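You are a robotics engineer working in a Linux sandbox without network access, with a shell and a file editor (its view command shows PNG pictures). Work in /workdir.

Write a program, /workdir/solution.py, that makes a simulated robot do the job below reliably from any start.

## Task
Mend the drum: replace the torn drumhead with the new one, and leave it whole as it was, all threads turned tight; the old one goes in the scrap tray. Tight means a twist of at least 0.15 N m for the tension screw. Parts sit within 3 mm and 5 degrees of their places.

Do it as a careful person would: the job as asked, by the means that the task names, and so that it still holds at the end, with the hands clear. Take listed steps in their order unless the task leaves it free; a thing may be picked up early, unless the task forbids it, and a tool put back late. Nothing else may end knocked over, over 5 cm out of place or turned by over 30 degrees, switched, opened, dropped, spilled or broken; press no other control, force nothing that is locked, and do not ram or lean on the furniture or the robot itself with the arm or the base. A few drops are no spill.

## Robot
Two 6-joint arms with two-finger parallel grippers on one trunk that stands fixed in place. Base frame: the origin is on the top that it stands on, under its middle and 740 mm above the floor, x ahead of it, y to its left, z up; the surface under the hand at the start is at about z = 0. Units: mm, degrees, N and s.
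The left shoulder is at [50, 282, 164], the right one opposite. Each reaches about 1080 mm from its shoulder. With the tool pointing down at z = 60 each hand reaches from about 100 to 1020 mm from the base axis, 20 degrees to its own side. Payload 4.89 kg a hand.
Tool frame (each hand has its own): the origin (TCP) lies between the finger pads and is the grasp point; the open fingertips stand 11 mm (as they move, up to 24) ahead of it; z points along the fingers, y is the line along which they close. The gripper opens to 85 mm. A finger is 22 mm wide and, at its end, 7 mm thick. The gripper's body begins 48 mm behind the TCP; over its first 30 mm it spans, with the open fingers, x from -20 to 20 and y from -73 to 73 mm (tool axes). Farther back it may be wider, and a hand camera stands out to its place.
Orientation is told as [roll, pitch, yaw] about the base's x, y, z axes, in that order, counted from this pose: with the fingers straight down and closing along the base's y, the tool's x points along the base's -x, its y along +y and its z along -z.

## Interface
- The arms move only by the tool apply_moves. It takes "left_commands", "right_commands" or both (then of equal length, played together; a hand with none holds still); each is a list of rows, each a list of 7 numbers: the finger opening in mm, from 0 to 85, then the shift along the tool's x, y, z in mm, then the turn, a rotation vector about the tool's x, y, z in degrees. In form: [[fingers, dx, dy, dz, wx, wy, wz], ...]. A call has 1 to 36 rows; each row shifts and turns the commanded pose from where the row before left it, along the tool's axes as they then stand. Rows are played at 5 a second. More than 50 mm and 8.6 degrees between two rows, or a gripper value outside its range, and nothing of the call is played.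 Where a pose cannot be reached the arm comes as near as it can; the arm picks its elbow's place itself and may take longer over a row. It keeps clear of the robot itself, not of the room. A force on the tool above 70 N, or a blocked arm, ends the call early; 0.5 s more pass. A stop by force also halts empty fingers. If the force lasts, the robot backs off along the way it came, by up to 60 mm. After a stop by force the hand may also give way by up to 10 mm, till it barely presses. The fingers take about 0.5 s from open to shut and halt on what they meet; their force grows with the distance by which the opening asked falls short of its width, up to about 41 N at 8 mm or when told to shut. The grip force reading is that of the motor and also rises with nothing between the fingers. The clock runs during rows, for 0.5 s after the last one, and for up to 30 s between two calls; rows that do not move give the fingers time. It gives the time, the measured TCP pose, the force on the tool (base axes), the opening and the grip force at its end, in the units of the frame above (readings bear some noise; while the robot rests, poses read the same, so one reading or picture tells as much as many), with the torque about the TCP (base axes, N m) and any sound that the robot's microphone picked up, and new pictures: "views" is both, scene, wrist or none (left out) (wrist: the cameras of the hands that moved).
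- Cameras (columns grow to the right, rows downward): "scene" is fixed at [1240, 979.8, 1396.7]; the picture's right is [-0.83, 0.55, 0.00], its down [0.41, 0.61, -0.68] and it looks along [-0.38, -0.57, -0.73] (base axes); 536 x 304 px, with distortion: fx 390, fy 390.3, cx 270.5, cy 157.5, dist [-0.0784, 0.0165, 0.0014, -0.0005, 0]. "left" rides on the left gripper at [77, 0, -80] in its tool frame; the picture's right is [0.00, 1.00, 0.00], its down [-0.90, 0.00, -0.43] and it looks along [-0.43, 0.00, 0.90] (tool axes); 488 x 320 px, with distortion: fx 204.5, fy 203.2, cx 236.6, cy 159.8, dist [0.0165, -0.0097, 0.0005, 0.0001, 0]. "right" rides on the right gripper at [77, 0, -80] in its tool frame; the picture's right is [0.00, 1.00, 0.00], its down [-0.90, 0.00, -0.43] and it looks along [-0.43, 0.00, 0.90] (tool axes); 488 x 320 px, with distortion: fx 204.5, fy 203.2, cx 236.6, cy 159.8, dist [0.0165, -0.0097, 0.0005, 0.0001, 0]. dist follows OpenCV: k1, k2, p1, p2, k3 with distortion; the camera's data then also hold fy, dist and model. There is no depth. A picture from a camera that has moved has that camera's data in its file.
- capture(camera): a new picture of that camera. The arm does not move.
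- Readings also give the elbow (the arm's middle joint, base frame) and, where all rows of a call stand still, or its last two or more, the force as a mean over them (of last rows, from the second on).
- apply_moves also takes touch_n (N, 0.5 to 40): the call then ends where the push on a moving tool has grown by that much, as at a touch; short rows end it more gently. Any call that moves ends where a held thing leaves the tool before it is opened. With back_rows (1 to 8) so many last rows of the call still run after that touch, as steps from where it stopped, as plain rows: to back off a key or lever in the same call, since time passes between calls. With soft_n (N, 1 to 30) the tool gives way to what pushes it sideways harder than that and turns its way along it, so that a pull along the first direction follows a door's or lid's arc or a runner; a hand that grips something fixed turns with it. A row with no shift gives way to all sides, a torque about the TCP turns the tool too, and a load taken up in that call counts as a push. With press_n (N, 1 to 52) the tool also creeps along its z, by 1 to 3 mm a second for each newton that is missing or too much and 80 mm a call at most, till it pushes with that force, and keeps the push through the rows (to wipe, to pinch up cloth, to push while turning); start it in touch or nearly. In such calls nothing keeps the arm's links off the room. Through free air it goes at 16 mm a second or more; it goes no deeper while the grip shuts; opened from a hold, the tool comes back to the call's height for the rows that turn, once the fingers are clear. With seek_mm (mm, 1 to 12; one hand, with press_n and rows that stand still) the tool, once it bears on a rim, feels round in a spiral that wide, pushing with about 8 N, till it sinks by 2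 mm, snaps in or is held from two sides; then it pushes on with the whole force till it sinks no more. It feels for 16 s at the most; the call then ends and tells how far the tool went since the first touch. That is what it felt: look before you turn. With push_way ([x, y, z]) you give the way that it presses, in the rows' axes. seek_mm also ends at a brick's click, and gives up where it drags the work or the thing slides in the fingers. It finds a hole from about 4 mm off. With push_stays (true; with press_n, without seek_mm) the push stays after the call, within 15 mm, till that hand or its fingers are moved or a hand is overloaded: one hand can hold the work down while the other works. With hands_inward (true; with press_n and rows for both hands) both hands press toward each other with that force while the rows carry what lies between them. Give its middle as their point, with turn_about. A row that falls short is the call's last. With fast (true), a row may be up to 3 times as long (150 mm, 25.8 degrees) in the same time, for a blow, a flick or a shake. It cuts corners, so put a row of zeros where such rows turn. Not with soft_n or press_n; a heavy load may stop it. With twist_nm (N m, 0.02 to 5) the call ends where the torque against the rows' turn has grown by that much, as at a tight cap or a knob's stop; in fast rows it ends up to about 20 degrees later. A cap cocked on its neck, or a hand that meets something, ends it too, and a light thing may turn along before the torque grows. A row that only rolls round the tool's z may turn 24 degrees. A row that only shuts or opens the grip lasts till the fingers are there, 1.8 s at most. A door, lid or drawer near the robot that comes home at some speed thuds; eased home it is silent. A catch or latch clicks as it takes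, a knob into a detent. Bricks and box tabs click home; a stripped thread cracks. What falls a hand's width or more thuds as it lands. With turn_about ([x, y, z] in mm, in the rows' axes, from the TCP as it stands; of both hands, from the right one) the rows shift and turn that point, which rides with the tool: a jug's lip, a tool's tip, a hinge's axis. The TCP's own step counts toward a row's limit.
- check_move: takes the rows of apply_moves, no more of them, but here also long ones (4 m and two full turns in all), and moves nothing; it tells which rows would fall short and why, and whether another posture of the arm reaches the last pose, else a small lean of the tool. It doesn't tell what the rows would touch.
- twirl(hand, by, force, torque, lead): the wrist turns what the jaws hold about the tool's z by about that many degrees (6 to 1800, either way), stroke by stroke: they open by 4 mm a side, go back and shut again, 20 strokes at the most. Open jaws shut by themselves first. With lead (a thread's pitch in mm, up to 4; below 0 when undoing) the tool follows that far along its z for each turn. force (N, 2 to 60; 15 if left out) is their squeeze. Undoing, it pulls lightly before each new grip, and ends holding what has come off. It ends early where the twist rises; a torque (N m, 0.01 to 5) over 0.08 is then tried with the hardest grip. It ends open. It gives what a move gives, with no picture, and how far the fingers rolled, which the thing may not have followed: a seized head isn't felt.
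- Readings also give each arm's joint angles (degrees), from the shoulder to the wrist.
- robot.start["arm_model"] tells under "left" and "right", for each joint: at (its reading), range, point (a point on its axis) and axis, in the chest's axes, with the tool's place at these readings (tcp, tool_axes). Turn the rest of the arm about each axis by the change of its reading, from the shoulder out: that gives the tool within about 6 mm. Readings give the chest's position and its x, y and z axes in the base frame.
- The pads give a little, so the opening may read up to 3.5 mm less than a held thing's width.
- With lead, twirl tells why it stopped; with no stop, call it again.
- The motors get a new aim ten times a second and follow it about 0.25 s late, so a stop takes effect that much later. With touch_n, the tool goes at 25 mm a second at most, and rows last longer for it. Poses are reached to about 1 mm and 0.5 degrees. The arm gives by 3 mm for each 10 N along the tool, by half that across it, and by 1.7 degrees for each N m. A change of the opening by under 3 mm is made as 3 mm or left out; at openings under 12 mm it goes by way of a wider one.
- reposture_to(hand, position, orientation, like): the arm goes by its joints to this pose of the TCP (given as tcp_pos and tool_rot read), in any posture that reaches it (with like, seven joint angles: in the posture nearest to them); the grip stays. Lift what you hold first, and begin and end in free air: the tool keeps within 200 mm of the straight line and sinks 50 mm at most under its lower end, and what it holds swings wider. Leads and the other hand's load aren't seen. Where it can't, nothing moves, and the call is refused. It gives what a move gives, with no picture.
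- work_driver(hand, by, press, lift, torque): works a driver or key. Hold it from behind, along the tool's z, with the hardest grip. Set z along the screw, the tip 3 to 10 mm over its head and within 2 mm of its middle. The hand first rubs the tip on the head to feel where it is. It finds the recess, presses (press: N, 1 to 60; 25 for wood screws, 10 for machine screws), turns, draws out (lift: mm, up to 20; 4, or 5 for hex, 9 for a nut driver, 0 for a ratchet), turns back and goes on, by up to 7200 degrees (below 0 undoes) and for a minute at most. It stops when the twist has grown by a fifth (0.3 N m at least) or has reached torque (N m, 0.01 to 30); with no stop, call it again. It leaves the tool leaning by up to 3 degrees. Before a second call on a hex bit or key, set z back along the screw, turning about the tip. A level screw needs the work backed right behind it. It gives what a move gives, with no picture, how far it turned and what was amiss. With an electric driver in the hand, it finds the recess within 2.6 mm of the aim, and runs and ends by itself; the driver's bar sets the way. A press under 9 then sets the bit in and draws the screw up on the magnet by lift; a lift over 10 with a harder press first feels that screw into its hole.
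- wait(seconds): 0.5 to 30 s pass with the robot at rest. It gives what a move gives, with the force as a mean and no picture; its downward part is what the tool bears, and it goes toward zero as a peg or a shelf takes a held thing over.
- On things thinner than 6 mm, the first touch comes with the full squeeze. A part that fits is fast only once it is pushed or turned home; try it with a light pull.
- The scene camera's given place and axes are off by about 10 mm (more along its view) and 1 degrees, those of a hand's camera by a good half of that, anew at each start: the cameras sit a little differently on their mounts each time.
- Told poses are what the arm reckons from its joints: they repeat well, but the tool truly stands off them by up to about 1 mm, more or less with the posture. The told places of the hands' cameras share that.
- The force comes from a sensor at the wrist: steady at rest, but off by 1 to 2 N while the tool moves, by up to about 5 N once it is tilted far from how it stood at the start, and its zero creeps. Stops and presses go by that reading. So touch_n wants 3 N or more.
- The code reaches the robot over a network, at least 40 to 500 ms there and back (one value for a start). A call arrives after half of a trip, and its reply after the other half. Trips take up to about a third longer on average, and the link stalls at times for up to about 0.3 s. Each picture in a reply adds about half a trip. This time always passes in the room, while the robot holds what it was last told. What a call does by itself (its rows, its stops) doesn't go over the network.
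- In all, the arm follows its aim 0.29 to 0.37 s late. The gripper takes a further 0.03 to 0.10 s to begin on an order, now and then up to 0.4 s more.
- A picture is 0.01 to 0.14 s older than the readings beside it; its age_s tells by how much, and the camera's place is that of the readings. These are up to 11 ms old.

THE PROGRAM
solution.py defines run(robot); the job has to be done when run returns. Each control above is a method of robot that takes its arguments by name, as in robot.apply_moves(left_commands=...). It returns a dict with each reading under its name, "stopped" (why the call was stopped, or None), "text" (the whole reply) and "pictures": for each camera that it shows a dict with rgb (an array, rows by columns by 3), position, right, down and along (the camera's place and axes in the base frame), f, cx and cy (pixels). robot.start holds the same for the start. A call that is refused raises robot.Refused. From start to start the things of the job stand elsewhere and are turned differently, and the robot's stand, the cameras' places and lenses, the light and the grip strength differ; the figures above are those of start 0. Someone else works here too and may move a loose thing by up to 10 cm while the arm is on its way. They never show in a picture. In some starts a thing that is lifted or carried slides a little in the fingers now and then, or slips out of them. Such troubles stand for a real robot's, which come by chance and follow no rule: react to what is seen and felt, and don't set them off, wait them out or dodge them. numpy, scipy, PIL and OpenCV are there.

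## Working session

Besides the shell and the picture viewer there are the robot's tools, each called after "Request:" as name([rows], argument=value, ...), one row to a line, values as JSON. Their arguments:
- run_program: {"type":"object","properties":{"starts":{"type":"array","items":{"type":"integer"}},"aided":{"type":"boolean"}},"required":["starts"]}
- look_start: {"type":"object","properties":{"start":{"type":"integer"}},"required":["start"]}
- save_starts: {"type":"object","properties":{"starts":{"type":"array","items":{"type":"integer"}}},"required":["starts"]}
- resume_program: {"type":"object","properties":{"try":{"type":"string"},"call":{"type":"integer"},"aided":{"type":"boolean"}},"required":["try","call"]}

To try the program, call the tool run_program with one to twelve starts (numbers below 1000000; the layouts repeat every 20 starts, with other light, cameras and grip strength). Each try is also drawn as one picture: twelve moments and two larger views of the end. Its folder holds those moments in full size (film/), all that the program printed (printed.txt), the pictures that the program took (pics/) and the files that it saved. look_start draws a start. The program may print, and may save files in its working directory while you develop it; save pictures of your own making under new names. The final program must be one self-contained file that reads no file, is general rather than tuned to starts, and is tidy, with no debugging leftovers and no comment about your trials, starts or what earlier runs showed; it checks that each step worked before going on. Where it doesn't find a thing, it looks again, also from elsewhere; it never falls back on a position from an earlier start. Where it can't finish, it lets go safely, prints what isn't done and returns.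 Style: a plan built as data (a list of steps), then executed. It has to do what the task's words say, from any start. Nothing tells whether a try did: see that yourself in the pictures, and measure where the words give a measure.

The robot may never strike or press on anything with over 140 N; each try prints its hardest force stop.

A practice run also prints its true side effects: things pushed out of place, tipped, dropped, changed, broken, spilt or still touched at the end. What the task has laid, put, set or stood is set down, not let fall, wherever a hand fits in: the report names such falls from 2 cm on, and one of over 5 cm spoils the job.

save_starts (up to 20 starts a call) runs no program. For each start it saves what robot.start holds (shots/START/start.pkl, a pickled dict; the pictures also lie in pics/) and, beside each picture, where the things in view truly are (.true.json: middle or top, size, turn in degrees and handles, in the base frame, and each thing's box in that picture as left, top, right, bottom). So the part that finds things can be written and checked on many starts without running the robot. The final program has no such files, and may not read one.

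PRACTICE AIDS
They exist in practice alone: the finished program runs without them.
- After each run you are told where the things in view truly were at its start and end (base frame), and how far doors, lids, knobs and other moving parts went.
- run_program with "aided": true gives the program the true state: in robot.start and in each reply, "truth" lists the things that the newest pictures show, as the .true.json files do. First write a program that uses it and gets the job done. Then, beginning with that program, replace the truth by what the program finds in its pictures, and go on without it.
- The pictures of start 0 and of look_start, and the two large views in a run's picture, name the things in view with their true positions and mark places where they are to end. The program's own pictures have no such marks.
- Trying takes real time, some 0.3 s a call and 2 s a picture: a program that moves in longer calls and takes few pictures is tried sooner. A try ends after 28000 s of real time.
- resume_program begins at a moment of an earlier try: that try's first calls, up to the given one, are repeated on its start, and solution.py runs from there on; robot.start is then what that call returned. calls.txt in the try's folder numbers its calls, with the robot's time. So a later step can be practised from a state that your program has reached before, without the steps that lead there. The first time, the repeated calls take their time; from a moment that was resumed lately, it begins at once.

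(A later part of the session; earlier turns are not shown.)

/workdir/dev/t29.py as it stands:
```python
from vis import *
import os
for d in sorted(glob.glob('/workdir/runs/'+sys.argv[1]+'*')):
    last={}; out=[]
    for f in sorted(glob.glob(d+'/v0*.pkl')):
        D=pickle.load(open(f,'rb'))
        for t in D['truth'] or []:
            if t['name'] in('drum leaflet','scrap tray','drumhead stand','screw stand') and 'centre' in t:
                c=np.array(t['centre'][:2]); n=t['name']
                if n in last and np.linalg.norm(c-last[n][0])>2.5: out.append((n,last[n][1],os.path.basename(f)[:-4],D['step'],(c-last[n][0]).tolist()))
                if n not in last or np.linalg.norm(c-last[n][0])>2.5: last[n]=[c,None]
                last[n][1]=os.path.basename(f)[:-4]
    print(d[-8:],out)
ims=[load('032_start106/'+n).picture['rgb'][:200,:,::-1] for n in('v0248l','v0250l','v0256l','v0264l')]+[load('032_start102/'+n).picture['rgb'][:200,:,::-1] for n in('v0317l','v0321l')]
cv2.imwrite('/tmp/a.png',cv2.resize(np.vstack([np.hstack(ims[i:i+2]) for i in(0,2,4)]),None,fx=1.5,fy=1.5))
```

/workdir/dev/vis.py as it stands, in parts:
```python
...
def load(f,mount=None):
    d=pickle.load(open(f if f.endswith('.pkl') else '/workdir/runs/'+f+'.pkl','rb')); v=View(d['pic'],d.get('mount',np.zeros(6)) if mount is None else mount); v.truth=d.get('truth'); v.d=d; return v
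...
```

Request:
run_program(starts=[208,209,210,211,212,213,214,215,216,217,218,219], aided=true)

```text
start 208: the program ran to its end; ended at 1608 s after 758 calls; force stops 0; side effects: none; picture: runs/043_start208/film.png
truly, at the start (base frame, mm): small drum middle [585.0, -147.0, 50.0], turned 133.0 degrees; new drumhead middle [409.0, -390.0, 40.0], turned 88.0 degrees; drum hoop middle [585.0, -147.0, 102.0], turned 133.0 degrees; tension screw middle [489.0, -144.0, 94.0], turned 133.0 degrees; tension screw middle [581.0, -243.0, 94.0], turned 133.0 degrees; tension screw middle [681.0, -151.0, 94.0], turned 133.0 degrees; tension screw middle [588.0, -51.0, 94.0], turned 133.0 degrees; torn drumhead middle [585.0, -147.0, 92.0], turned 133.0 degrees; scrap tray top [457.0, 214.0, 5.0], turned 107.0 degrees; drumhead stand middle [409.0, -390.0, 24.0], turned 88.0 degrees; screw stand middle [560.0, 13.0, 23.0], turned 91.0 degrees; scrap tray middle [457.0, 214.0, 14.0], turned 107.0 degrees; drum leaflet middle [205.0, -152.0, 133.0], turned 90.0 degrees
truly, at the end (base frame, mm): small drum middle [584.0, -143.0, 50.0], turned 129.0 degrees; new drumhead middle [584.0, -143.0, 92.0], turned 107.0 degrees; drum hoop middle [584.0, -143.0, 102.0], turned 129.0 degrees; tension screw middle [488.0, -133.0, 94.0], turned -151.0 degrees; tension screw middle [574.0, -239.0, 94.0], turned -151.0 degrees; tension screw middle [679.0, -154.0, 94.0], turned -161.0 degrees; tension screw middle [594.0, -48.0, 94.0], turned -148.0 degrees; torn drumhead middle [458.0, 216.0, 14.0], turned 133.0 degrees; scrap tray top [457.0, 214.0, 5.0], turned 107.0 degrees; drum leaflet middle [210.0, -154.0, 133.0], turned 91.0 degrees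; drumhead stand middle [409.0, -390.0, 24.0], turned 88.0 degrees; scrap tray middle [457.0, 214.0, 14.0], turned 107.0 degrees
put the hoop back: the hoop is not between the fingers
The drum is mended.
time 1608.0 calls 758 cpu 115

start 209: the program ran to its end; ended at 1800 s after 723 calls; force stops 0; side effects: none; picture: runs/043_start209/film.png
truly, at the start (base frame, mm): small drum middle [574.0, 29.0, 50.0], turned 76.0 degrees; new drumhead middle [445.0, -214.0, 40.0], turned 68.0 degrees; drum hoop middle [574.0, 29.0, 102.0], turned 76.0 degrees; tension screw middle [525.0, 112.0, 94.0], turned 76.0 degrees; tension screw middle [492.0, -20.0, 94.0], turned 76.0 degrees; tension screw middle [623.0, -53.0, 94.0], turned 76.0 degrees; tension screw middle [657.0, 78.0, 94.0], turned 76.0 degrees; torn drumhead middle [574.0, 29.0, 92.0], turned 76.0 degrees; scrap tray top [450.0, 371.0, 5.0], turned 107.0 degrees; drumhead stand middle [445.0, -214.0, 24.0], turned 68.0 degrees; scrap tray middle [450.0, 371.0, 14.0], turned 107.0 degrees; screw stand middle [476.0, 188.0, 23.0], turned 93.0 degrees
truly, at the end (base frame, mm): small drum middle [576.0, 35.0, 50.0], turned 72.0 degrees; new drumhead middle [576.0, 35.0, 92.0], turned 66.0 degrees; drum hoop middle [576.0, 35.0, 102.0], turned -18.0 degrees; tension screw middle [531.0, 120.0, 94.0], turned 142.0 degrees; tension screw middle [490.0, -10.0, 94.0], turned 153.0 degrees; tension screw middle [620.0, -51.0, 94.0], turned 163.0 degrees; tension screw middle [661.0, 79.0, 94.0], turned 156.0 degrees; torn drumhead middle [452.0, 371.0, 14.0], turned 75.0 degrees; scrap tray top [450.0, 371.0, 5.0], turned 107.0 degrees; drumhead stand middle [445.0, -214.0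, 24.0], turned 68.0 degrees; scrap tray middle [450.0, 371.0, 14.0], turned 107.0 degrees; drum leaflet middle [202.0, -30.0, 133.0], turned 91.0 degrees; screw stand middle [478.0, 187.0, 23.0], turned 92.0 degrees
The drum is mended.
time 1799.8 calls 723 cpu 115

start 210: the program ran to its end; ended at 1924 s after 748 calls; force stops 0; side effects: none; picture: runs/043_start210/film.png
truly, at the start (base frame, mm): small drum middle [581.0, -45.0, 50.0], turned 101.0 degrees; new drumhead middle [402.0, -285.0, 40.0], turned 90.0 degrees; drum hoop middle [581.0, -45.0, 102.0], turned 101.0 degrees; tension screw middle [501.0, 9.0, 94.0], turned 101.0 degrees; tension screw middle [527.0, -124.0, 94.0], turned 101.0 degrees; tension screw middle [661.0, -98.0, 94.0], turned 101.0 degrees; tension screw middle [634.0, 35.0, 94.0], turned 101.0 degrees; torn drumhead middle [581.0, -45.0, 92.0], turned 101.0 degrees; scrap tray top [463.0, 348.0, 5.0], turned 99.0 degrees; screw stand middle [570.0, 166.0, 23.0], turned 85.0 degrees; scrap tray middle [463.0, 348.0, 14.0], turned 99.0 degrees; drumhead stand middle [402.0, -285.0, 24.0], turned 90.0 degrees
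truly, at the end (base frame, mm): small drum middle [581.0, -49.0, 50.0], turned 101.0 degrees; new drumhead middle [581.0, -49.0, 92.0], turned 67.0 degrees; drum hoop middle [581.0, -48.0, 102.0], turned -170.0 degrees; tension screw middle [502.0, 6.0, 94.0], turned 148.0 degrees; tension screw middle [527.0, -128.0, 94.0], turned 166.0 degrees; tension screw middle [660.0, -103.0, 94.0], turned 171.0 degrees; tension screw middle [635.0, 30.0, 94.0], turned 164.0 degrees; torn drumhead middle [463.0, 348.0, 14.0], turned 102.0 degrees; scrap tray top [463.0, 348.0, 5.0], turned 99.0 degrees; drumhead stand middle [402.0, -285.0, 24.0], turned 90.0 degrees; scrap tray middle [463.0, 348.0, 14.0], turned 99.0 degrees; drum leaflet middle [200.0, -25.0, 133.0], turned 90.0 degrees
put the hoop back: the hoop's ears are not over the lugs
The drum is mended.
time 1923.7 calls 748 cpu 165

start 211: the program ran to its end; ended at 1542 s after 704 calls; force stops 0; side effects: none; picture: runs/043_start211/film.png
truly, at the start (base frame, mm): small drum middle [540.0, -55.0, 50.0], turned 109.0 degrees; new drumhead middle [433.0, -312.0, 40.0], turned 79.0 degrees; drum hoop middle [540.0, -55.0, 102.0], turned 109.0 degrees; tension screw middle [454.0, -13.0, 94.0], turned 109.0 degrees; tension screw middle [498.0, -142.0, 94.0], turned 109.0 degrees; tension screw middle [626.0, -98.0, 94.0], turned 109.0 degrees; tension screw middle [582.0, 31.0, 94.0], turned 109.0 degrees; torn drumhead middle [540.0, -55.0, 92.0], turned 109.0 degrees; scrap tray top [451.0, 276.0, 5.0], turned 103.0 degrees; scrap tray middle [451.0, 276.0, 14.0], turned 103.0 degrees; screw stand middle [488.0, 107.0, 23.0], turned 93.0 degrees; drumhead stand middle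 [433.0, -312.0, 24.0], turned 79.0 degrees
truly, at the end (base frame, mm): small drum middle [542.0, -50.0, 50.0], turned 107.0 degrees; new drumhead middle [541.0, -50.0, 92.0], turned 75.0 degrees; drum hoop middle [541.0, -49.0, 102.0], turned 107.0 degrees; tension screw middle [457.0, -5.0, 94.0], turned -157.0 degrees; tension screw middle [497.0, -135.0, 94.0], turned 177.0 degrees; tension screw middle [627.0, -95.0, 94.0], turned -161.0 degrees; tension screw middle [587.0, 35.0, 94.0], turned -173.0 degrees; torn drumhead middle [451.0, 278.0, 14.0], turned 110.0 degrees; scrap tray top [452.0, 276.0, 5.0], turned 103.0 degrees; drumhead stand middle [433.0, -312.0, 24.0], turned 79.0 degrees; drum leaflet middle [199.0, -60.0, 133.0], turned 89.0 degrees; scrap tray middle [452.0, 276.0, 14.0], turned 103.0 degrees
The drum is mended.
time 1541.8 calls 704 cpu 114

start 212: the program ran to its end; ended at 1726 s after 687 calls; force stops 0; side effects: none; picture: runs/043_start212/film.png
truly, at the start (base frame, mm): small drum middle [470.0, -98.0, 50.0], turned 98.0 degrees; new drumhead middle [445.0, -325.0, 40.0], turned 100.0 degrees; drum hoop middle [470.0, -98.0, 102.0], turned 98.0 degrees; tension screw middle [394.0, -40.0, 94.0], turned 98.0 degrees; tension screw middle [413.0, -174.0, 94.0], turned 98.0 degrees; tension screw middle [547.0, -155.0, 94.0], turned 98.0 degrees; tension screw middle [528.0, -21.0, 94.0], turned 98.0 degrees; torn drumhead middle [470.0, -98.0, 92.0], turned 98.0 degrees; scrap tray top [451.0, 300.0, 5.0], turned 115.0 degrees; screw stand middle [454.0, 93.0, 23.0], turned 92.0 degrees; drumhead stand middle [445.0, -325.0, 24.0], turned 100.0 degrees; scrap tray middle [451.0, 300.0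, 14.0], turned 115.0 degrees
truly, at the end (base frame, mm): small drum middle [471.0, -99.0, 50.0], turned 99.0 degrees; new drumhead middle [470.0, -99.0, 92.0], turned 131.0 degrees; drum hoop middle [471.0, -99.0, 102.0], turned 10.0 degrees; tension screw middle [392.0, -44.0, 94.0], turned 164.0 degrees; tension screw middle [415.0, -177.0, 94.0], turned 163.0 degrees; tension screw middle [549.0, -155.0, 94.0], turned 176.0 degrees; tension screw middle [526.0, -21.0, 94.0], turned 159.0 degrees; torn drumhead middle [451.0, 300.0, 14.0], turned 99.0 degrees; scrap tray top [451.0, 300.0, 5.0], turned 115.0 degrees; drum leaflet middle [197.0, -98.0, 133.0], turned 89.0 degrees; drumhead stand middle [445.0, -325.0, 24.0], turned 100.0 degrees; scrap tray middle [451.0, 300.0, 14.0], turned 115.0 degrees
The drum is mended.
time 1725.8 calls 687 cpu 93

start 213: the program ran to its end; ended at 1452 s after 675 calls; force stops 0; side effects: none; picture: runs/043_start213/film.png
truly, at the start (base frame, mm): small drum middle [592.0, -119.0, 50.0], turned 97.0 degrees; new drumhead middle [416.0, -329.0, 40.0], turned 94.0 degrees; drum hoop middle [592.0, -119.0, 102.0], turned 97.0 degrees; tension screw middle [516.0, -59.0, 94.0], turned 97.0 degrees; tension screw middle [532.0, -194.0, 94.0], turned 97.0 degrees; tension screw middle [667.0, -178.0, 94.0], turned 97.0 degrees; tension screw middle [651.0, -43.0, 94.0], turned 97.0 degrees; torn drumhead middle [592.0, -119.0, 92.0], turned 97.0 degrees; scrap tray top [454.0, 298.0, 5.0], turned 97.0 degrees; screw stand middle [524.0, 74.0, 23.0], turned 101.0 degrees; scrap tray middle [454.0, 298.0, 14.0], turned 97.0 degrees; drumhead stand middle [416.0, -329.0, 24.0], turned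 94.0 degrees
truly, at the end (base frame, mm): small drum middle [593.0, -121.0, 50.0], turned 98.0 degrees; new drumhead middle [593.0, -121.0, 92.0], turned 110.0 degrees; drum hoop middle [593.0, -121.0, 102.0], turned 8.0 degrees; tension screw middle [516.0, -64.0, 94.0], turned 174.0 degrees; tension screw middle [535.0, -198.0, 94.0], turned -165.0 degrees; tension screw middle [670.0, -179.0, 94.0], turned 156.0 degrees; tension screw middle [650.0, -44.0, 94.0], turned -180.0 degrees; torn drumhead middle [454.0, 299.0, 14.0], turned 98.0 degrees; scrap tray top [454.0, 298.0, 5.0], turned 97.0 degrees; drumhead stand middle [416.0, -329.0, 24.0], turned 94.0 degrees; drum leaflet middle [200.0, -75.0, 133.0], turned 90.0 degrees; scrap tray middle [454.0, 298.0, 14.0], turned 97.0 degrees
The drum is mended.
time 1452.2 calls 675 cpu 90

start 214: the program ran to its end; ended at 1463 s after 693 calls; force stops 0; side effects: none; picture: runs/043_start214/film.png
truly, at the start (base frame, mm): small drum middle [537.0, -86.0, 50.0], turned 54.0 degrees; new drumhead middle [410.0, -338.0, 40.0], turned 88.0 degrees; drum hoop middle [537.0, -86.0, 102.0], turned 54.0 degrees; tension screw middle [522.0, 9.0, 94.0], turned 54.0 degrees; tension screw middle [442.0, -101.0, 94.0], turned 54.0 degrees; tension screw middle [552.0, -180.0, 94.0], turned 54.0 degrees; tension screw middle [632.0, -70.0, 94.0], turned 54.0 degrees; torn drumhead middle [537.0, -86.0, 92.0], turned 54.0 degrees; scrap tray top [461.0, 266.0, 5.0], turned 92.0 degrees; scrap tray middle [461.0, 266.0, 14.0], turned 92.0 degrees; screw stand middle [453.0, 98.0, 23.0], turned 101.0 degrees; drumhead stand middle [410.0, -338.0, 24.0], turned 88.0 degrees; drum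 leaflet middle [197.0, -88.0, 133.0], turned 92.0 degrees
truly, at the end (base frame, mm): small drum middle [542.0, -87.0, 50.0], turned 53.0 degrees; new drumhead middle [542.0, -86.0, 92.0], turned 96.0 degrees; drum hoop middle [542.0, -86.0, 102.0], turned 53.0 degrees; tension screw middle [529.0, 8.0, 94.0], turned 152.0 degrees; tension screw middle [447.0, -100.0, 94.0], turned 133.0 degrees; tension screw middle [555.0, -182.0, 94.0], turned 137.0 degrees; tension screw middle [637.0, -73.0, 94.0], turned 130.0 degrees; torn drumhead middle [461.0, 268.0, 14.0], turned 53.0 degrees; scrap tray top [461.0, 266.0, 5.0], turned 92.0 degrees; drumhead stand middle [410.0, -338.0, 24.0], turned 88.0 degrees; drum leaflet middle [197.0, -88.0, 133.0], turned 92.0 degrees; scrap tray middle [461.0, 266.0, 14.0], turned 92.0 degrees
The drum is mended.
time 1463.3 calls 693 cpu 89

start 215: the program ran to its end; ended at 1790 s after 735 calls; force stops 0; side effects: none; picture: runs/043_start215/film.png
truly, at the start (base frame, mm): small drum middle [498.0, -110.0, 50.0], turned 81.0 degrees; new drumhead middle [442.0, -311.0, 40.0], turned 92.0 degrees; drum hoop middle [498.0, -110.0, 102.0], turned 81.0 degrees; tension screw middle [441.0, -33.0, 94.0], turned 81.0 degrees; tension screw middle [420.0, -167.0, 94.0], turned 81.0 degrees; tension screw middle [554.0, -188.0, 94.0], turned 81.0 degrees; tension screw middle [575.0, -53.0, 94.0], turned 81.0 degrees; torn drumhead middle [498.0, -110.0, 92.0], turned 81.0 degrees; scrap tray top [457.0, 295.0, 5.0], turned 84.0 degrees; scrap tray middle [457.0, 295.0, 14.0], turned 84.0 degrees; screw stand middle [518.0, 62.0, 23.0], turned 90.0 degrees; drumhead stand middle [442.0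, -311.0, 24.0], turned 92.0 degrees
truly, at the end (base frame, mm): small drum middle [492.0, -111.0, 50.0], turned 79.0 degrees; new drumhead middle [491.0, -111.0, 92.0], turned 129.0 degrees; drum hoop middle [491.0, -112.0, 102.0], turned 169.0 degrees; tension screw middle [438.0, -32.0, 94.0], turned 151.0 degrees; tension screw middle [412.0, -165.0, 94.0], turned 163.0 degrees; tension screw middle [546.0, -191.0, 94.0], turned 160.0 degrees; tension screw middle [571.0, -57.0, 94.0], turned 151.0 degrees; torn drumhead middle [456.0, 294.0, 14.0], turned 81.0 degrees; scrap tray top [457.0, 295.0, 5.0], turned 84.0 degrees; drumhead stand middle [442.0, -311.0, 24.0], turned 92.0 degrees; drum leaflet middle [200.0, -75.0, 133.0], turned 90.0 degrees; scrap tray middle [457.0, 295.0, 14.0], turned 84.0 degrees
put the hoop back: the hoop's ears are not over the lugs
The drum is mended.
time 1790.2 calls 735 cpu 155

start 216: the program ran to its end; ended at 1574 s after 659 calls; force stops 0; side effects: none; picture: runs/043_start216/film.png
truly, at the start (base frame, mm): small drum middle [514.0, -63.0, 50.0], turned 99.0 degrees; new drumhead middle [446.0, -343.0, 40.0], turned 113.0 degrees; drum hoop middle [514.0, -63.0, 102.0], turned 99.0 degrees; tension screw middle [436.0, -6.0, 94.0], turned 99.0 degrees; tension screw middle [457.0, -140.0, 94.0], turned 99.0 degrees; tension screw middle [591.0, -119.0, 94.0], turned 99.0 degrees; tension screw middle [570.0, 15.0, 94.0], turned 99.0 degrees; torn drumhead middle [514.0, -63.0, 92.0], turned 99.0 degrees; scrap tray top [458.0, 254.0, 5.0], turned 100.0 degrees; screw stand middle [513.0, 89.0, 23.0], turned 89.0 degrees; scrap tray middle [458.0, 254.0, 14.0], turned 100.0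 degrees; drumhead stand middle [446.0, -343.0, 24.0], turned 113.0 degrees
truly, at the end (base frame, mm): small drum middle [516.0, -62.0, 50.0], turned 94.0 degrees; new drumhead middle [516.0, -62.0, 92.0], turned 131.0 degrees; drum hoop middle [516.0, -63.0, 102.0], turned 5.0 degrees; tension screw middle [443.0, 0.0, 94.0], turned 175.0 degrees; tension screw middle [454.0, -135.0, 94.0], turned 158.0 degrees; tension screw middle [589.0, -124.0, 94.0], turned 167.0 degrees; tension screw middle [579.0, 11.0, 94.0], turned 162.0 degrees; torn drumhead middle [459.0, 253.0, 14.0], turned 98.0 degrees; scrap tray top [458.0, 254.0, 5.0], turned 100.0 degrees; drumhead stand middle [446.0, -343.0, 24.0], turned 113.0 degrees; drum leaflet middle [199.0, -82.0, 133.0], turned 90.0 degrees; scrap tray middle [458.0, 254.0, 14.0], turned 100.0 degrees
The drum is mended.
time 1573.4 calls 659 cpu 89

start 217: the program ran to its end; ended at 1732 s after 685 calls; force stops 0; side effects: none; picture: runs/043_start217/film.png
truly, at the start (base frame, mm): small drum middle [506.0, -72.0, 50.0], turned 70.0 degrees; new drumhead middle [435.0, -340.0, 40.0], turned 104.0 degrees; drum hoop middle [506.0, -72.0, 102.0], turned 70.0 degrees; tension screw middle [465.0, 15.0, 94.0], turned 70.0 degrees; tension screw middle [419.0, -113.0, 94.0], turned 70.0 degrees; tension screw middle [547.0, -159.0, 94.0], turned 70.0 degrees; tension screw middle [593.0, -31.0, 94.0], turned 70.0 degrees; torn drumhead middle [506.0, -72.0, 92.0], turned 70.0 degrees; scrap tray top [459.0, 305.0, 5.0], turned 98.0 degrees; screw stand middle [505.0, 123.0, 23.0], turned 77.0 degrees; scrap tray middle [459.0, 305.0, 14.0], turned 98.0 degrees; drumhead stand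 middle [435.0, -340.0, 24.0], turned 104.0 degrees; drum leaflet middle [207.0, -88.0, 133.0], turned 90.0 degrees
truly, at the end (base frame, mm): small drum middle [505.0, -74.0, 50.0], turned 69.0 degrees; new drumhead middle [506.0, -74.0, 92.0], turned 104.0 degrees; drum hoop middle [506.0, -74.0, 102.0], turned 70.0 degrees; tension screw middle [466.0, 14.0, 94.0], turned 141.0 degrees; tension screw middle [418.0, -113.0, 94.0], turned 153.0 degrees; tension screw middle [545.0, -161.0, 94.0], turned 147.0 degrees; tension screw middle [593.0, -34.0, 94.0], turned 149.0 degrees; torn drumhead middle [462.0, 306.0, 14.0], turned 72.0 degrees; scrap tray top [459.0, 305.0, 5.0], turned 98.0 degrees; drum leaflet middle [207.0, -88.0, 133.0], turned 90.0 degrees; drumhead stand middle [435.0, -340.0, 24.0], turned 104.0 degrees; scrap tray middle [459.0, 305.0, 14.0], turned 98.0 degrees
The drum is mended.
time 1731.2 calls 685 cpu 86

start 218: the program ran to its end; ended at 1525 s after 707 calls; force stops 0; side effects: none; picture: runs/043_start218/film.png
truly, at the start (base frame, mm): small drum middle [619.0, -222.0, 50.0], turned 114.0 degrees; new drumhead middle [407.0, -337.0, 40.0], turned 88.0 degrees; drum hoop middle [619.0, -222.0, 102.0], turned 114.0 degrees; tension screw middle [529.0, -187.0, 94.0], turned 114.0 degrees; tension screw middle [584.0, -312.0, 94.0], turned 114.0 degrees; tension screw middle [708.0, -257.0, 94.0], turned 114.0 degrees; tension screw middle [654.0, -133.0, 94.0], turned 114.0 degrees; torn drumhead middle [619.0, -222.0, 92.0], turned 114.0 degrees; scrap tray top [474.0, 257.0, 5.0], turned 89.0 degrees; drumhead stand middle [407.0, -337.0, 24.0], turned 88.0 degrees; screw stand middle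 [513.0, 57.0, 23.0], turned 109.0 degrees; scrap tray middle [474.0, 257.0, 14.0], turned 89.0 degrees; drum leaflet middle [197.0, -43.0, 133.0], turned 89.0 degrees
truly, at the end (base frame, mm): small drum middle [617.0, -219.0, 50.0], turned 114.0 degrees; new drumhead middle [618.0, -219.0, 92.0], turned 94.0 degrees; drum hoop middle [617.0, -220.0, 102.0], turned 24.0 degrees; tension screw middle [527.0, -185.0, 94.0], turned -167.0 degrees; tension screw middle [583.0, -308.0, 94.0], turned -172.0 degrees; tension screw middle [707.0, -253.0, 94.0], turned -160.0 degrees; tension screw middle [651.0, -129.0, 94.0], turned -165.0 degrees; torn drumhead middle [475.0, 259.0, 14.0], turned 116.0 degrees; scrap tray top [474.0, 257.0, 5.0], turned 89.0 degrees; drumhead stand middle [407.0, -337.0, 24.0], turned 88.0 degrees; drum leaflet middle [198.0, -43.0, 133.0], turned 89.0 degrees; scrap tray middle [474.0, 257.0, 14.0], turned 89.0 degrees
The drum is mended.
time 1525.1 calls 707 cpu 93

start 219: the program ran to its end; ended at 1627 s after 723 calls; force stops 0; side effects: none; picture: runs/043_start219/film.png
truly, at the start (base frame, mm): small drum middle [608.0, -102.0, 50.0], turned 99.0 degrees; new drumhead middle [422.0, -317.0, 40.0], turned 77.0 degrees; drum hoop middle [608.0, -102.0, 102.0], turned 99.0 degrees; tension screw middle [531.0, -46.0, 94.0], turned 99.0 degrees; tension screw middle [551.0, -180.0, 94.0], turned 99.0 degrees; tension screw middle [686.0, -159.0, 94.0], turned 99.0 degrees; tension screw middle [665.0, -25.0, 94.0], turned 99.0 degrees; torn drumhead middle [608.0, -102.0, 92.0], turned 99.0 degrees; scrap tray top [454.0, 258.0, 5.0], turned 95.0 degrees; drumhead stand middle [422.0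, -317.0, 24.0], turned 77.0 degrees; screw stand middle [528.0, 69.0, 23.0], turned 89.0 degrees; scrap tray middle [454.0, 258.0, 14.0], turned 95.0 degrees; drum leaflet middle [199.0, -65.0, 133.0], turned 90.0 degrees
truly, at the end (base frame, mm): small drum middle [604.0, -101.0, 50.0], turned 98.0 degrees; new drumhead middle [604.0, -101.0, 92.0], turned 83.0 degrees; drum hoop middle [605.0, -101.0, 102.0], turned 8.0 degrees; tension screw middle [527.0, -44.0, 94.0], turned 178.0 degrees; tension screw middle [546.0, -178.0, 94.0], turned -177.0 degrees; tension screw middle [680.0, -159.0, 94.0], turned 173.0 degrees; tension screw middle [661.0, -24.0, 94.0], turned 166.0 degrees; torn drumhead middle [457.0, 260.0, 14.0], turned 99.0 degrees; scrap tray top [454.0, 258.0, 5.0], turned 95.0 degrees; drumhead stand middle [422.0, -317.0, 24.0], turned 77.0 degrees; drum leaflet middle [199.0, -65.0, 133.0], turned 90.0 degrees; scrap tray middle [454.0, 258.0, 14.0], turned 95.0 degrees
The drum is mended.
time 1627.2 calls 723 cpu 101
```

```bash
cd /workdir && for s in 208 210 215; do echo "--- $s"; n=$(grep -n 'TROUBLE' runs/043_start$s/log.txt | head -1 | cut -d: -f1); sed -n "$((n-22)),$((n+1))p" runs/043_start$s/log.txt | sed -E "s/\('(crew|tray|tor|tand)'[^)]*\),? ?//g" | cut -c1-210; done
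```

```text
--- 208
#300 t=700.2 l [659.9, -84.3, 102.7] [10.4, -0.1, -142.6] F [0.3, 0.5, 1.4] T [-0.03, 0.08, -0.03] o 22.0 0.0 
#300 t=700.2 r [502.1, -202.7, 99.8] [20.4, -9.7, -146.1] F [-0.5, 2.4, -0.9] T [-0.33, -0.06, -0.01] o 22.0 0.1 
#301 t=702.4 l [659.5, -83.8, 229.2] [10.3, -0.1, -142.6] F [1.0, 0.6, 0.7] T [-0.07, 0.16, -0.06] o 22.0 0.0 
#301 t=702.4 r [501.8, -202.6, 229.2] [20.3, -9.7, -146.0] F [-0.8, 3.1, -0.4] T [-0.38, -0.1, -0.01] o 22.0 0.1 
#302 t=706.9 l [340.2, 327.0, 401.4] [0.1, 0.0, 0.3] F [0.3, 0.5, 0.9] T [-0.07, 0.06, -0.02] o 22.0 0.1 
#303 t=708.4 r [553.0, -169.5, 229.6] [-0.2, 0.1, -144.3] F [-0.9, 1.1, -0.4] T [-0.14, -0.12, -0.02] o 22.0 0.1 
#304 view v0304r [('drum', [584.0, -147.0, 50.0], 133.0, 0), ('new', [584.0, -147.0, 92.0], 110.0, 0), ('hoop', [214.0, 194.0, 10.0], 133.0, 0), ]
   fit 150 0.83 0.97 [584.8, -146.2, 0.0] was [585.1, -146.2, 0.0]
== STEP put the hoop back call 304 
#305 t=713.7 r [340.4, -288.5, 399.4] [0.2, 0.1, 0.1] F [-0.3, 0.7, -1.2] T [-0.07, -0.02, -0.02] o 22.0 0.0 
#306 t=718.1 l [617.3, -146.7, 269.6] [0.2, 0.1, 0.2] F [-0.5, 0.3, 0.9] T [-0.04, -0.05, -0.03] o 22.0 0.1 
#307 view v0307l [('drum', [584.0, -147.0, 50.0], 133.0, 0), ('new', [584.0, -147.0, 92.0], 110.0, 0), ('hoop', [214.0, 194.0, 10.0], 133.0, 0), ]
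   fit 150 0.68 1.0 [582.4, -146.9, -2.1] was [585.1, -146.2, -1.6]
#308 t=722.0 l [241.8, 195.4, 230.3] [0.1, 0.0, 0.2] F [0.1, 0.1, 1.2] T [0.01, 0.04, -0.01] o 22.0 0.0 
#309 view v0309l [('drum', [584.0, -147.0, 50.0], 133.0, 0), ('new', [584.0, -147.0, 92.0], 110.0, 0), ('hoop', [214.0, 194.0, 10.0], 133.0, 0), ]
   fit 150 0.73 1.0 [213.8, 194.7, -2.0] was [214.8, 195.0, -2.0]
   HOLD left (225, 90, 0) pose [153.9, 138.8, 35.5, 0.0, -0.0, -47.0] patch [213.8, 194.7, -2.0] aside [0.0, 0.0, 0.0]
#310 t=725.4 l [153.9, 139.0, 230.7] [0.0, 0.2, -47.1] F [-0.1, 0.4, 1.4] T [-0.04, 0.02, -0.01] o 24.8 0.1 
#311 t=732.9 l [154.1, 138.8, 61.1] [-0.1, -0.1, -47.0] F [0.3, 0.5, 0.5] T [-0.06, 0.05, -0.01] o 24.8 0.0 {'touch_n': 5.0}
#312 t=733.8 l [154.0, 139.1, 60.1] [-0.1, -0.1, -47.0] F [0.5, 0.9, 1.2] T [-0.12, 0.08, -0.01] o 24.8 0.0 
#313 t=735.5 l [153.4, 138.5, 35.6] [-0.1, -0.1, -47.0] F [-0.2, 0.5, 1.1] T [-0.07, 0.0, -0.01] o 24.8 0.0 {'touch_n': 5.0}
#314 t=736.8 l [153.4, 138.5, 35.5] [-0.1, -0.1, -47.0] F [-0.1, 0.76, 1.08] T [-0.1, 0.03, 0.0] o 0.0 40.8 
!! TROUBLE Trouble('the hoop is not between the fingers')
#315 t=738.1 l [153.4, 138.5, 35.5] [-0.1, -0.1, -47.0] F [-0.1, 0.73, 1.08] T [-0.11, 0.01, 0.0] o 13.9 0.0 
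--- 210
#309 t=866.8 r [594.3, -366.0, 228.8] [0.0, -0.2, 112.8] F [0.6, 0.3, 0.2] T [-0.05, 0.1, 0.01] o 22.0 0.2 
#310 view v0310r [('drum', [580.0, -45.0, 50.0], 102.0, 0), ('new', [581.0, -46.0, 92.0], 90.0, 0), ('hoop', [605.0, -390.0, 10.0], 57.0, 0), ]
   fit 150 0.7 1.0 [603.6, -389.9, 191.5] was [603.5, -390.0, 191.4]
   HOLD right (315, 90, 0) pose [535.3, -344.6, 35.5, 0.0, -0.0, -123.5] patch [603.6, -389.9, 191.5] aside [0.0, 0.0, 0.0]
#311 t=874.9 r [535.8, -344.1, 229.6] [0.0, 0.0, -123.5] F [0.9, 0.0, -0.1] T [0.0, 0.15, 0.0] o 24.8 0.0 
#312 t=882.7 r [535.3, -344.3, 60.1] [0.0, 0.0, -123.6] F [0.5, 0.2, 0.0] T [-0.05, 0.09, 0.02] o 24.8 0.0 {'touch_n': 5.0}
#313 t=884.8 r [535.7, -344.3, 35.3] [0.0, 0.0, -123.6] F [0.5, 0.1, 0.3] T [-0.03, 0.1, 0.01] o 24.8 0.0 {'touch_n': 5.0}
#314 t=886.4 r [535.5, -344.2, 35.3] [0.0, 0.0, -123.5] F [0.2, 0.37, 0.75] T [-0.05, 0.11, 0.04] o 4.8 45.5 
#315 t=888.7 r [535.5, -344.5, 65.1] [-0.3, 0.0, -123.5] F [0.1, 0.0, -2.2] T [0.07, 0.16, 0.0] o 4.8 45.8 
#316 t=890.5 r [535.1, -344.3, 163.4] [-0.3, 0.0, -123.6] F [0.8, 0.0, -1.8] T [0.09, 0.23, 0.02] o 4.8 45.9 
#317 t=895.2 r [595.4, -126.2, 163.2] [0.0, -0.3, 11.7] F [0.3, -0.3, -1.7] T [-0.12, 0.02, -0.01] o 4.8 45.5 
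#318 view v0318r [('drum', [580.0, -45.0, 50.0], 102.0, 0), ('new', [581.0, -46.0, 92.0], 90.0, 0), ('hoop', [579.0, -47.0, 136.0], -168.0, 1), ]
   pin 32 0.86 [525.1, -127.4] off [-1.0, -1.3]
#319 t=897.4 r [595.4, -126.4, 163.5] [0.1, 0.0, 12.2] F [0.4, -0.2, -1.6] T [-0.12, 0.02, 0.0] o 4.8 45.5 
#320 t=899.0 r [595.7, -126.7, 151.3] [0.1, 0.0, 12.2] F [0.4, 0.2, -1.4] T [-0.19, 0.05, 0.01] o 4.8 45.4 {'touch_n': 5.0}
#321 t=900.2 r [595.7, -126.7, 151.5] [0.1, 0.0, 12.2] F [0.29, 0.24, -1.4] T [-0.18, 0.05, 0.01] o 4.8 45.1 
#322 t=901.5 r [595.7, -126.7, 151.5] [0.1, 0.0, 12.2] F [0.24, 0.31, -1.37] T [-0.22, 0.04, 0.01] o 4.8 45.2 {'touch_n': 5.0}
#323 t=906.4 r [596.2, -126.8, 127.2] [0.1, 0.0, 12.2] F [0.2, -0.2, -1.7] T [-0.11, 0.0, -0.01] o 4.8 46.1 {'touch_n': 5.0} stopped in row 20 (right hand): TOUCH
#324 t=908.0 r [596.3, -126.8, 127.5] [0.1, 0.0, 12.2] F [0.34, 0.19, -0.12] T [-0.03, 0.07, 0.01] o 24.8 0.2 
#325 t=910.3 r [610.7, -38.0, 283.6] [-0.2, 0.3, 12.2] F [0.3, 0.0, -0.1] T [0.01, 0.05, 0.0] o 24.8 0.0 
#326 view v0326r [('drum', [580.0, -45.0, 50.0], 102.0, 0), ('new', [580.0, -46.0, 92.0], 66.0, 0), ('hoop', [579.0, -46.0, 102.0], -166.0, 0), ]
   fit 150 0.74 1.0 [578.5, -47.0, -31.3] was [578.8, -46.3, -33.1]
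!! TROUBLE Trouble("the hoop's ears are not over the lugs")
#327 t=912.5 l [339.6, 327.7, 399.5] [-0.1, 0.0, -0.1] F [0.44, -0.45, -0.39] T [0.06, 0.07, 0.02] o 22.4 0.0 
--- 215
   HOLD left (315, 90, 0) pose [281.0, 302.9, 35.5, 0.0, -0.0, 126.5] patch [215.1, 254.1, 81.5] aside [0.0, 0.0, 0.0]
#313 t=842.6 l [280.2, 301.9, 230.3] [-0.2, 0.1, 126.5] F [0.5, -1.5, -1.2] T [0.22, 0.02, 0.0] o 24.8 0.0 
#314 t=850.3 l [281.0, 302.9, 60.9] [0.0, 0.0, 126.5] F [0.5, -0.9, -1.4] T [0.15, 0.02, 0.01] o 24.8 0.1 {'touch_n': 5.0}
#315 t=852.2 l [280.8, 302.8, 35.1] [0.0, 0.0, 126.5] F [0.6, -1.0, -1.2] T [0.15, 0.04, 0.02] o 24.8 0.1 {'touch_n': 5.0}
#316 t=853.9 l [280.7, 302.8, 35.2] [0.0, 0.0, 126.5] F [0.24, -0.83, -0.68] T [0.22, 0.1, 0.01] o 4.8 47.6 
#317 t=856.1 l [280.8, 303.2, 65.1] [0.0, 0.1, 126.5] F [0.7, -0.8, -3.4] T [0.22, -0.05, 0.0] o 4.8 47.9 
#318 t=858.2 l [325.7, 303.0, 228.5] [0.0, 0.0, 126.5] F [0.1, -0.9, -3.0] T [0.21, -0.13, 0.02] o 5.2 47.4  !! the left upper arm leant on something, up to 4 N
#319 t=861.9 l [577.4, -125.1, 162.8] [0.1, 0.1, 80.0] F [1.1, -0.9, -3.1] T [0.11, -0.04, 0.01] o 5.2 47.4 
#320 view v0320l [('drum', [498.0, -110.0, 50.0], 80.0, 0), ('new', [497.0, -110.0, 92.0], 129.0, 0), ('hoop', [498.0, -113.0, 129.0], -9.0, 11), ]
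   pin 32 0.41 [550.6, -191.3] off [-1.1, -1.8]
#321 t=863.9 l [578.2, -123.1, 163.7] [0.1, -0.2, 81.0] F [0.2, -0.9, -3.1] T [0.12, -0.15, 0.01] o 5.2 47.6 
#322 t=865.6 l [577.8, -122.4, 151.8] [0.2, -0.1, 80.8] F [0.8, 0.4, -1.3] T [0.19, 0.0, -0.05] o 4.8 47.5 {'touch_n': 5.0}
#323 t=866.7 l [578.8, -122.3, 151.2] [0.0, -0.2, 81.1] F [0.3, 1.6, -1.2] T [0.36, 0.07, -0.13] o 4.8 47.2 
#324 t=867.8 l [577.7, -124.1, 151.8] [-0.1, -0.2, 81.0] F [1.0, 0.8, -1.8] T [0.34, 0.03, -0.13] o 4.8 47.7 
#325 t=869.1 l [577.6, -123.7, 151.5] [0.0, 0.0, 80.9] F [1.1, -0.4, -1.5] T [0.25, -0.04, -0.07] o 4.8 47.6 
#326 t=870.3 l [577.6, -122.7, 151.3] [0.1, 0.0, 80.9] F [1.04, 0.1, -2.01] T [0.28, 0.02, -0.1] o 4.8 47.7 
#327 t=871.4 l [577.6, -122.8, 151.4] [0.1, 0.0, 80.9] F [0.92, 0.33, -2.0] T [0.3, 0.0, -0.11] o 4.8 47.0 {'touch_n': 5.0}
#328 t=875.6 l [577.8, -123.4, 130.6] [0.1, 0.2, 81.2] F [0.3, -1.1, -2.2] T [0.14, -0.01, 0.03] o 4.8 47.8 {'touch_n': 5.0} stopped in row 17 (left hand): TOUCH
#329 t=877.1 l [577.8, -123.5, 130.9] [0.1, 0.2, 81.1] F [0.67, -0.96, -1.02] T [0.2, 0.06, 0.02] o 24.8 0.0 
#330 t=879.3 l [501.4, -76.5, 282.9] [-0.3, 0.5, 81.1] F [0.9, -1.3, -1.2] T [0.2, 0.1, 0.0] o 24.8 0.0 
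#331 view v0331l [('drum', [498.0, -110.0, 50.0], 80.0, 0), ('new', [498.0, -110.0, 92.0], 131.0, 0), ('hoop', [498.0, -111.0, 102.0], -8.0, 0), ]
   fit 150 0.69 1.0 [496.6, -111.7, 36.3] was [497.1, -110.2, 34.9]
!! TROUBLE Trouble("the hoop's ears are not over the lugs")
#332 t=881.2 l [501.8, -76.7, 283.0] [-0.2, 0.5, 81.1] F [0.96, -1.24, -1.2] T [0.17, 0.11, -0.01] o 24.8 0.0 
```

```bash
cd /workdir && n=$(grep -n 'TROUBLE' runs/043_start208/log.txt | head -1 | cut -d: -f1); sed -n "$((n+1)),$((n+60))p" runs/043_start208/log.txt | sed -E "s/\('(crew|tray|tor|tand)'[^)]*\),? ?//g" | grep -E 'view|LOC|HOLD|!!' | cut -c1-210 | head -20; grep -h '!!' runs/043_*/log.txt | sed -E 's/^#[0-9]+ t=[0-9.]+ //' | cut -c1-260; python dev/t29.py 043 | cut -c1-400
```

```text
#319 view v0319l [('drum', [584.0, -147.0, 50.0], 133.0, 0), ('new', [584.0, -147.0, 92.0], 110.0, 0), ('hoop', [178.0, 258.0, 10.0], 134.0, 0), ]
#321 view v0321l [('drum', [584.0, -147.0, 50.0], 133.0, 0), ('new', [584.0, -147.0, 92.0], 110.0, 0), ('hoop', [178.0, 258.0, 10.0], 134.0, 0), ]
#323 view v0323l [('drum', [584.0, -147.0, 50.0], 133.0, 0), ('new', [584.0, -147.0, 92.0], 110.0, 0), ('hoop', [178.0, 258.0, 10.0], 134.0, 0), ]
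#325 view v0325l [('drum', [584.0, -147.0, 50.0], 133.0, 0), ('new', [584.0, -147.0, 92.0], 110.0, 0), ('hoop', [178.0, 258.0, 10.0], 134.0, 0), ]
#328 view v0328r [('drum', [584.0, -147.0, 50.0], 133.0, 0), ('new', [584.0, -147.0, 92.0], 110.0, 0), ('hoop', [178.0, 258.0, 10.0], 134.0, 0), ]
#330 view v0330r [('drum', [584.0, -147.0, 50.0], 133.0, 0), ('new', [584.0, -147.0, 92.0], 110.0, 0), ('hoop', [178.0, 258.0, 10.0], 134.0, 0), ]
#332 view v0332r [('drum', [584.0, -147.0, 50.0], 133.0, 0), ('new', [584.0, -147.0, 92.0], 110.0, 0), ('hoop', [178.0, 258.0, 10.0], 134.0, 0), ]
#334 view v0334r [('drum', [584.0, -147.0, 50.0], 133.0, 0), ('new', [584.0, -147.0, 92.0], 110.0, 0), ('hoop', [178.0, 258.0, 10.0], 134.0, 0), ]
   LOCATED hoop  [177.4, 258.8, 9.4] yaw -1 tilt [-0.3, -0.4] 1 TRUE [([178.0, 258.0, 10.0], 134.0, 0)]
#337 view v0337l [('drum', [584.0, -147.0, 50.0], 133.0, 0), ('new', [584.0, -147.0, 92.0], 110.0, 0), ('hoop', [178.0, 258.0, 10.0], 134.0, 0), ]
#339 view v0339l [('drum', [584.0, -147.0, 50.0], 133.0, 0), ('new', [584.0, -147.0, 92.0], 110.0, 0), ('hoop', [178.0, 258.0, 10.0], 134.0, 0), ]
#341 view v0341l [('drum', [584.0, -147.0, 50.0], 133.0, 0), ('new', [584.0, -147.0, 92.0], 110.0, 0), ('hoop', [178.0, 258.0, 10.0], 134.0, 0), ]
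   HOLD left (335, 90, 0) pose [251.0, 223.2, 35.1, -0.3, -0.4, 64.2] patch [245.0, 180.0, -0.8] aside [0.0, 0.0, 0.0]
#353 view v0353l [('drum', [584.0, -147.0, 50.0], 133.0, 0), ('new', [584.0, -147.0, 92.0], 110.0, 0), ('hoop', [245.0, 180.0, 10.0], 132.0, 0), ]
#355 view v0355l [('drum', [584.0, -147.0, 50.0], 133.0, 0), ('new', [584.0, -147.0, 92.0], 110.0, 0), ('hoop', [245.0, 180.0, 10.0], 132.0, 0), ]
#357 view v0357l [('drum', [584.0, -147.0, 50.0], 133.0, 0), ('new', [584.0, -147.0, 92.0], 110.0, 0), ('hoop', [245.0, 180.0, 10.0], 132.0, 0), ]
   HOLD left (225, 90, 0) pose [183.2, 126.6, 35.5, 0.0, -0.0, -48.3] patch [244.5, 181.1, -3.3] aside [0.0, 0.0, 0.0]
#365 view v0365l [('drum', [584.0, -147.0, 50.0], 133.0, 0), ('new', [584.0, -147.0, 92.0], 110.0, 0), ('hoop', [583.0, -147.0, 136.0], 135.0, 1), ]
!! TROUBLE Trouble('the hoop is not between the fingers')
!! TROUBLE Trouble("the hoop's ears are not over the lugs")
l [325.7, 303.0, 228.5] [0.0, 0.0, 126.5] F [0.1, -0.9, -3.0] T [0.21, -0.13, 0.02] o 5.2 47.4  !! the left upper arm leant on something, up to 4 N
!! TROUBLE Trouble("the hoop's ears are not over the lugs")
start208 [('drum leaflet', 'v0273r', 'v0275r', 'seat the new head', [5.0, -2.0])]
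start209 [('drum leaflet', 'v0264r', 'v0276r', 'lay the hoop aside', [5.0, -1.0]), ('screw stand', 'v0391l', 'v0398l', 'put in screw 3', [3.0, 0.0])]
start210 [('screw stand', 'v0422l', 'v0430l', 'put in screw 3', [3.0, -1.0])]
start211 []
start212 [('screw stand', 'v0362l', 'v0368l', 'put in screw 3', [2.0, -2.0])]
start213 []
start214 [('screw stand', 'v0327l', 'v0333l', 'put in screw 1', [3.0, -1.0])]
start215 [('screw stand', 'v0496l', 'v0502l', 'put in screw 4', [-3.0, 0.0])]
start216 [('screw stand', 'v0361l', 'v0367l', 'put in screw 3', [3.0, -1.0]), ('screw stand', 'v0430r', 'v0437r', 'put in screw 4', [-3.0, 0.0])]
start217 [('screw stand', 'v0374l', 'v0380l', 'put in screw 3', [3.0, -1.0])]
start218 [('screw stand', 'v0378l', 'v0385l', 'put in screw 3', [3.0, -1.0])]
start219 []
```

```bash
cd /workdir && for s in 208 209; do grep 'STEP bring' runs/043_start$s/log.txt | cut -c1-250; done; grep -B3 -A3 'view v0273r' runs/043_start208/log.txt | cut -c1-150; sed -n '/view v0264r/,/view v0276r/p' runs/043_start209/log.txt | cut -c1-170; python - <<'E'
import pickle
for f in ('043_start208/v0273r','043_start208/v0275r','043_start209/v0264r','043_start209/v0276r'):
    d=pickle.load(open(f'/workdir/runs/{f}.pkl','rb')); print([t for t in d['truth'] if 'leaf' in t['name']], d['aim'].round(1))
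E
```

```text
== STEP bring the drum within reach call 24 {'drum': [585.5, -146.8, -2.0], 'new head': [410.5, -388.8, 0.0], 'stand': [560.6, 12.0, 1.1], 'tray': [461.2, 198.0, 17.1], 'leaflet': [205.9, -151.0, 0.4]}
== STEP bring the drum within reach call 24 {'drum': [573.7, 28.3, 30.8], 'new head': [445.1, -214.7, 0.0], 'stand': [477.2, 187.2, 2.3], 'tray': [449.8, 369.5, 16.2], 'leaflet': [198.7, -29.2, -0.7]}
== STEP seat the new head call 270 
#271 t=635.5 l [340.1, 328.8, 399.6] [-0.1, -0.1, -0.2] F [-0.4, -0.2, 1.8] T [0.04, -0.04, -0.02] o 22.0 0.0 
#272 t=638.1 r [618.1, -145.8, 268.0] [-0.2, -0.1, 0.0] F [0.2, 0.2, -0.1] T [0.0, 0.04, -0.01] o 22.0 0.0 
#273 view v0273r [('drum', [584.0, -147.0, 50.0], 133.0, 0), ('new', [409.0, -390.0, 40.0], 88.0, 0), ('hoop', [214.0, 194.0, 10.0], 133.0, 0), ('crew
   fit 150 0.63 0.94 [585.1, -146.2, -1.6] was [585.2, -145.9, -1.6]
#274 t=641.7 r [440.2, -354.6, 230.7] [-0.2, -0.1, 89.9] F [-0.3, 1.1, 0.1] T [-0.13, -0.02, -0.02] o 22.0 0.0 
#275 view v0275r [('drum', [584.0, -147.0, 50.0], 133.0, 0), ('new', [409.0, -390.0, 40.0], 88.0, 0), ('hoop', [214.0, 194.0, 10.0], 133.0, 0), ('crew
#264 view v0264r [('drum', [576.0, 31.0, 50.0], 75.0, 0), ('new', [445.0, -214.0, 40.0], 68.0, 0), ('hoop', [575.0, 31.0, 102.0], 75.0, 0), ('crew', [500.0, 188.0, 41.0],
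   fit 150 0.73 0.98 [575.1, 30.5, 30.1] was [574.9, 32.3, 30.6]
   HOLD right (135, 90, 0) pose [495.8, 51.6, 127.5, 0.0, -0.0, -104.9] patch [350.0, -465.0, -14.4] aside [0.0, 0.0, 0.0]
#265 t=705.2 r [496.0, 51.1, 228.8] [0.1, -0.4, -105.0] F [0.0, 0.2, 0.4] T [-0.01, 0.0, 0.01] o 25.2 0.0 
#266 t=709.4 r [495.5, 51.6, 152.3] [-0.1, 0.1, -104.9] F [-0.4, 0.5, 0.6] T [-0.07, -0.05, 0.02] o 25.2 0.0 {'touch_n': 5.0}
#267 t=711.4 r [495.5, 51.3, 127.0] [-0.1, 0.1, -104.9] F [-0.6, 0.4, 0.8] T [-0.05, -0.06, 0.03] o 25.2 0.1 {'touch_n': 5.0}
#268 t=713.1 r [495.5, 51.3, 127.3] [-0.1, 0.1, -104.9] F [-0.57, 0.41, 1.06] T [0.1, -0.1, 0.03] o 4.8 34.9 
#269 t=715.4 r [495.3, 51.9, 157.0] [-0.4, 0.1, -104.9] F [-0.8, 0.7, -1.6] T [-0.04, 0.05, 0.01] o 4.8 35.7 
#270 t=716.8 r [495.2, 51.9, 162.9] [-0.3, 0.1, -104.9] F [-0.8, 0.3, -1.8] T [-0.01, 0.05, 0.01] o 4.8 35.2 
#271 t=720.5 r [308.0, -394.3, 162.0] [-0.1, 0.0, -149.5] F [-0.6, 0.6, -1.5] T [0.06, 0.01, 0.01] o 4.8 35.8 
#272 t=725.7 r [308.8, -394.7, 59.4] [-0.1, 0.1, -149.5] F [-0.6, 0.1, -1.3] T [0.12, 0.0, 0.02] o 4.8 35.6 {'touch_n': 5.0}
#273 t=730.6 r [308.5, -394.4, 35.7] [0.1, 0.1, -149.5] F [-0.7, -0.2, -0.2] T [0.03, -0.12, 0.04] o 4.8 35.7 {'touch_n': 5.0} stopped in row 20 (right hand): TOUCH
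#274 t=732.3 r [308.5, -394.4, 35.3] [0.2, 0.1, -149.5] F [-1.2, 0.0, 0.91] T [0.01, -0.17, 0.02] o 24.7 0.0 
#275 t=740.0 r [362.1, -411.0, 229.5] [0.2, -0.1, 75.7] F [-0.5, 0.3, 0.9] T [-0.05, -0.07, 0.01] o 24.7 0.1 
#276 view v0276r [('drum', [576.0, 31.0, 50.0], 75.0, 0), ('new', [445.0, -214.0, 40.0], 68.0, 0), ('hoop', [350.0, -465.0, 10.0], 30.0, 0), ('crew', [500.0, 188.0, 41.0]
[{'name': 'drum leaflet', 'centre': [205.0, -152.0, 133.0], 'size': [420.0, 193.0, 265.0], 'yaw': 90.0, 'tilt': 0, 'foot_top_z': [0.0, 265.0]}] [ 6.182e+02 -1.459e+02  2.683e+02 -1.000e-01 -0.000e+00 -0.000e+00]
[{'name': 'drum leaflet', 'centre': [210.0, -154.0, 133.0], 'size': [420.0, 193.0, 265.0], 'yaw': 91.0, 'tilt': 0, 'foot_top_z': [0.0, 265.0]}] [ 4.403e+02 -3.548e+02  2.304e+02  0.000e+00 -1.000e-01  8.990e+01]
[{'name': 'drum leaflet', 'centre': [197.0, -29.0, 133.0], 'size': [420.0, 193.0, 265.0], 'yaw': 89.0, 'tilt': 0, 'foot_top_z': [0.0, 265.0]}] [ 5.988e+02  1.070e+01  2.838e+02 -1.000e-01 -0.000e+00 -4.290e+01]
[{'name': 'drum leaflet', 'centre': [202.0, -30.0, 133.0], 'size': [420.0, 193.0, 265.0], 'yaw': 91.0, 'tilt': 0, 'foot_top_z': [0.0, 265.0]}] [ 3.616e+02 -4.106e+02  2.298e+02  1.000e-01  1.000e-01  7.560e+01]
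```

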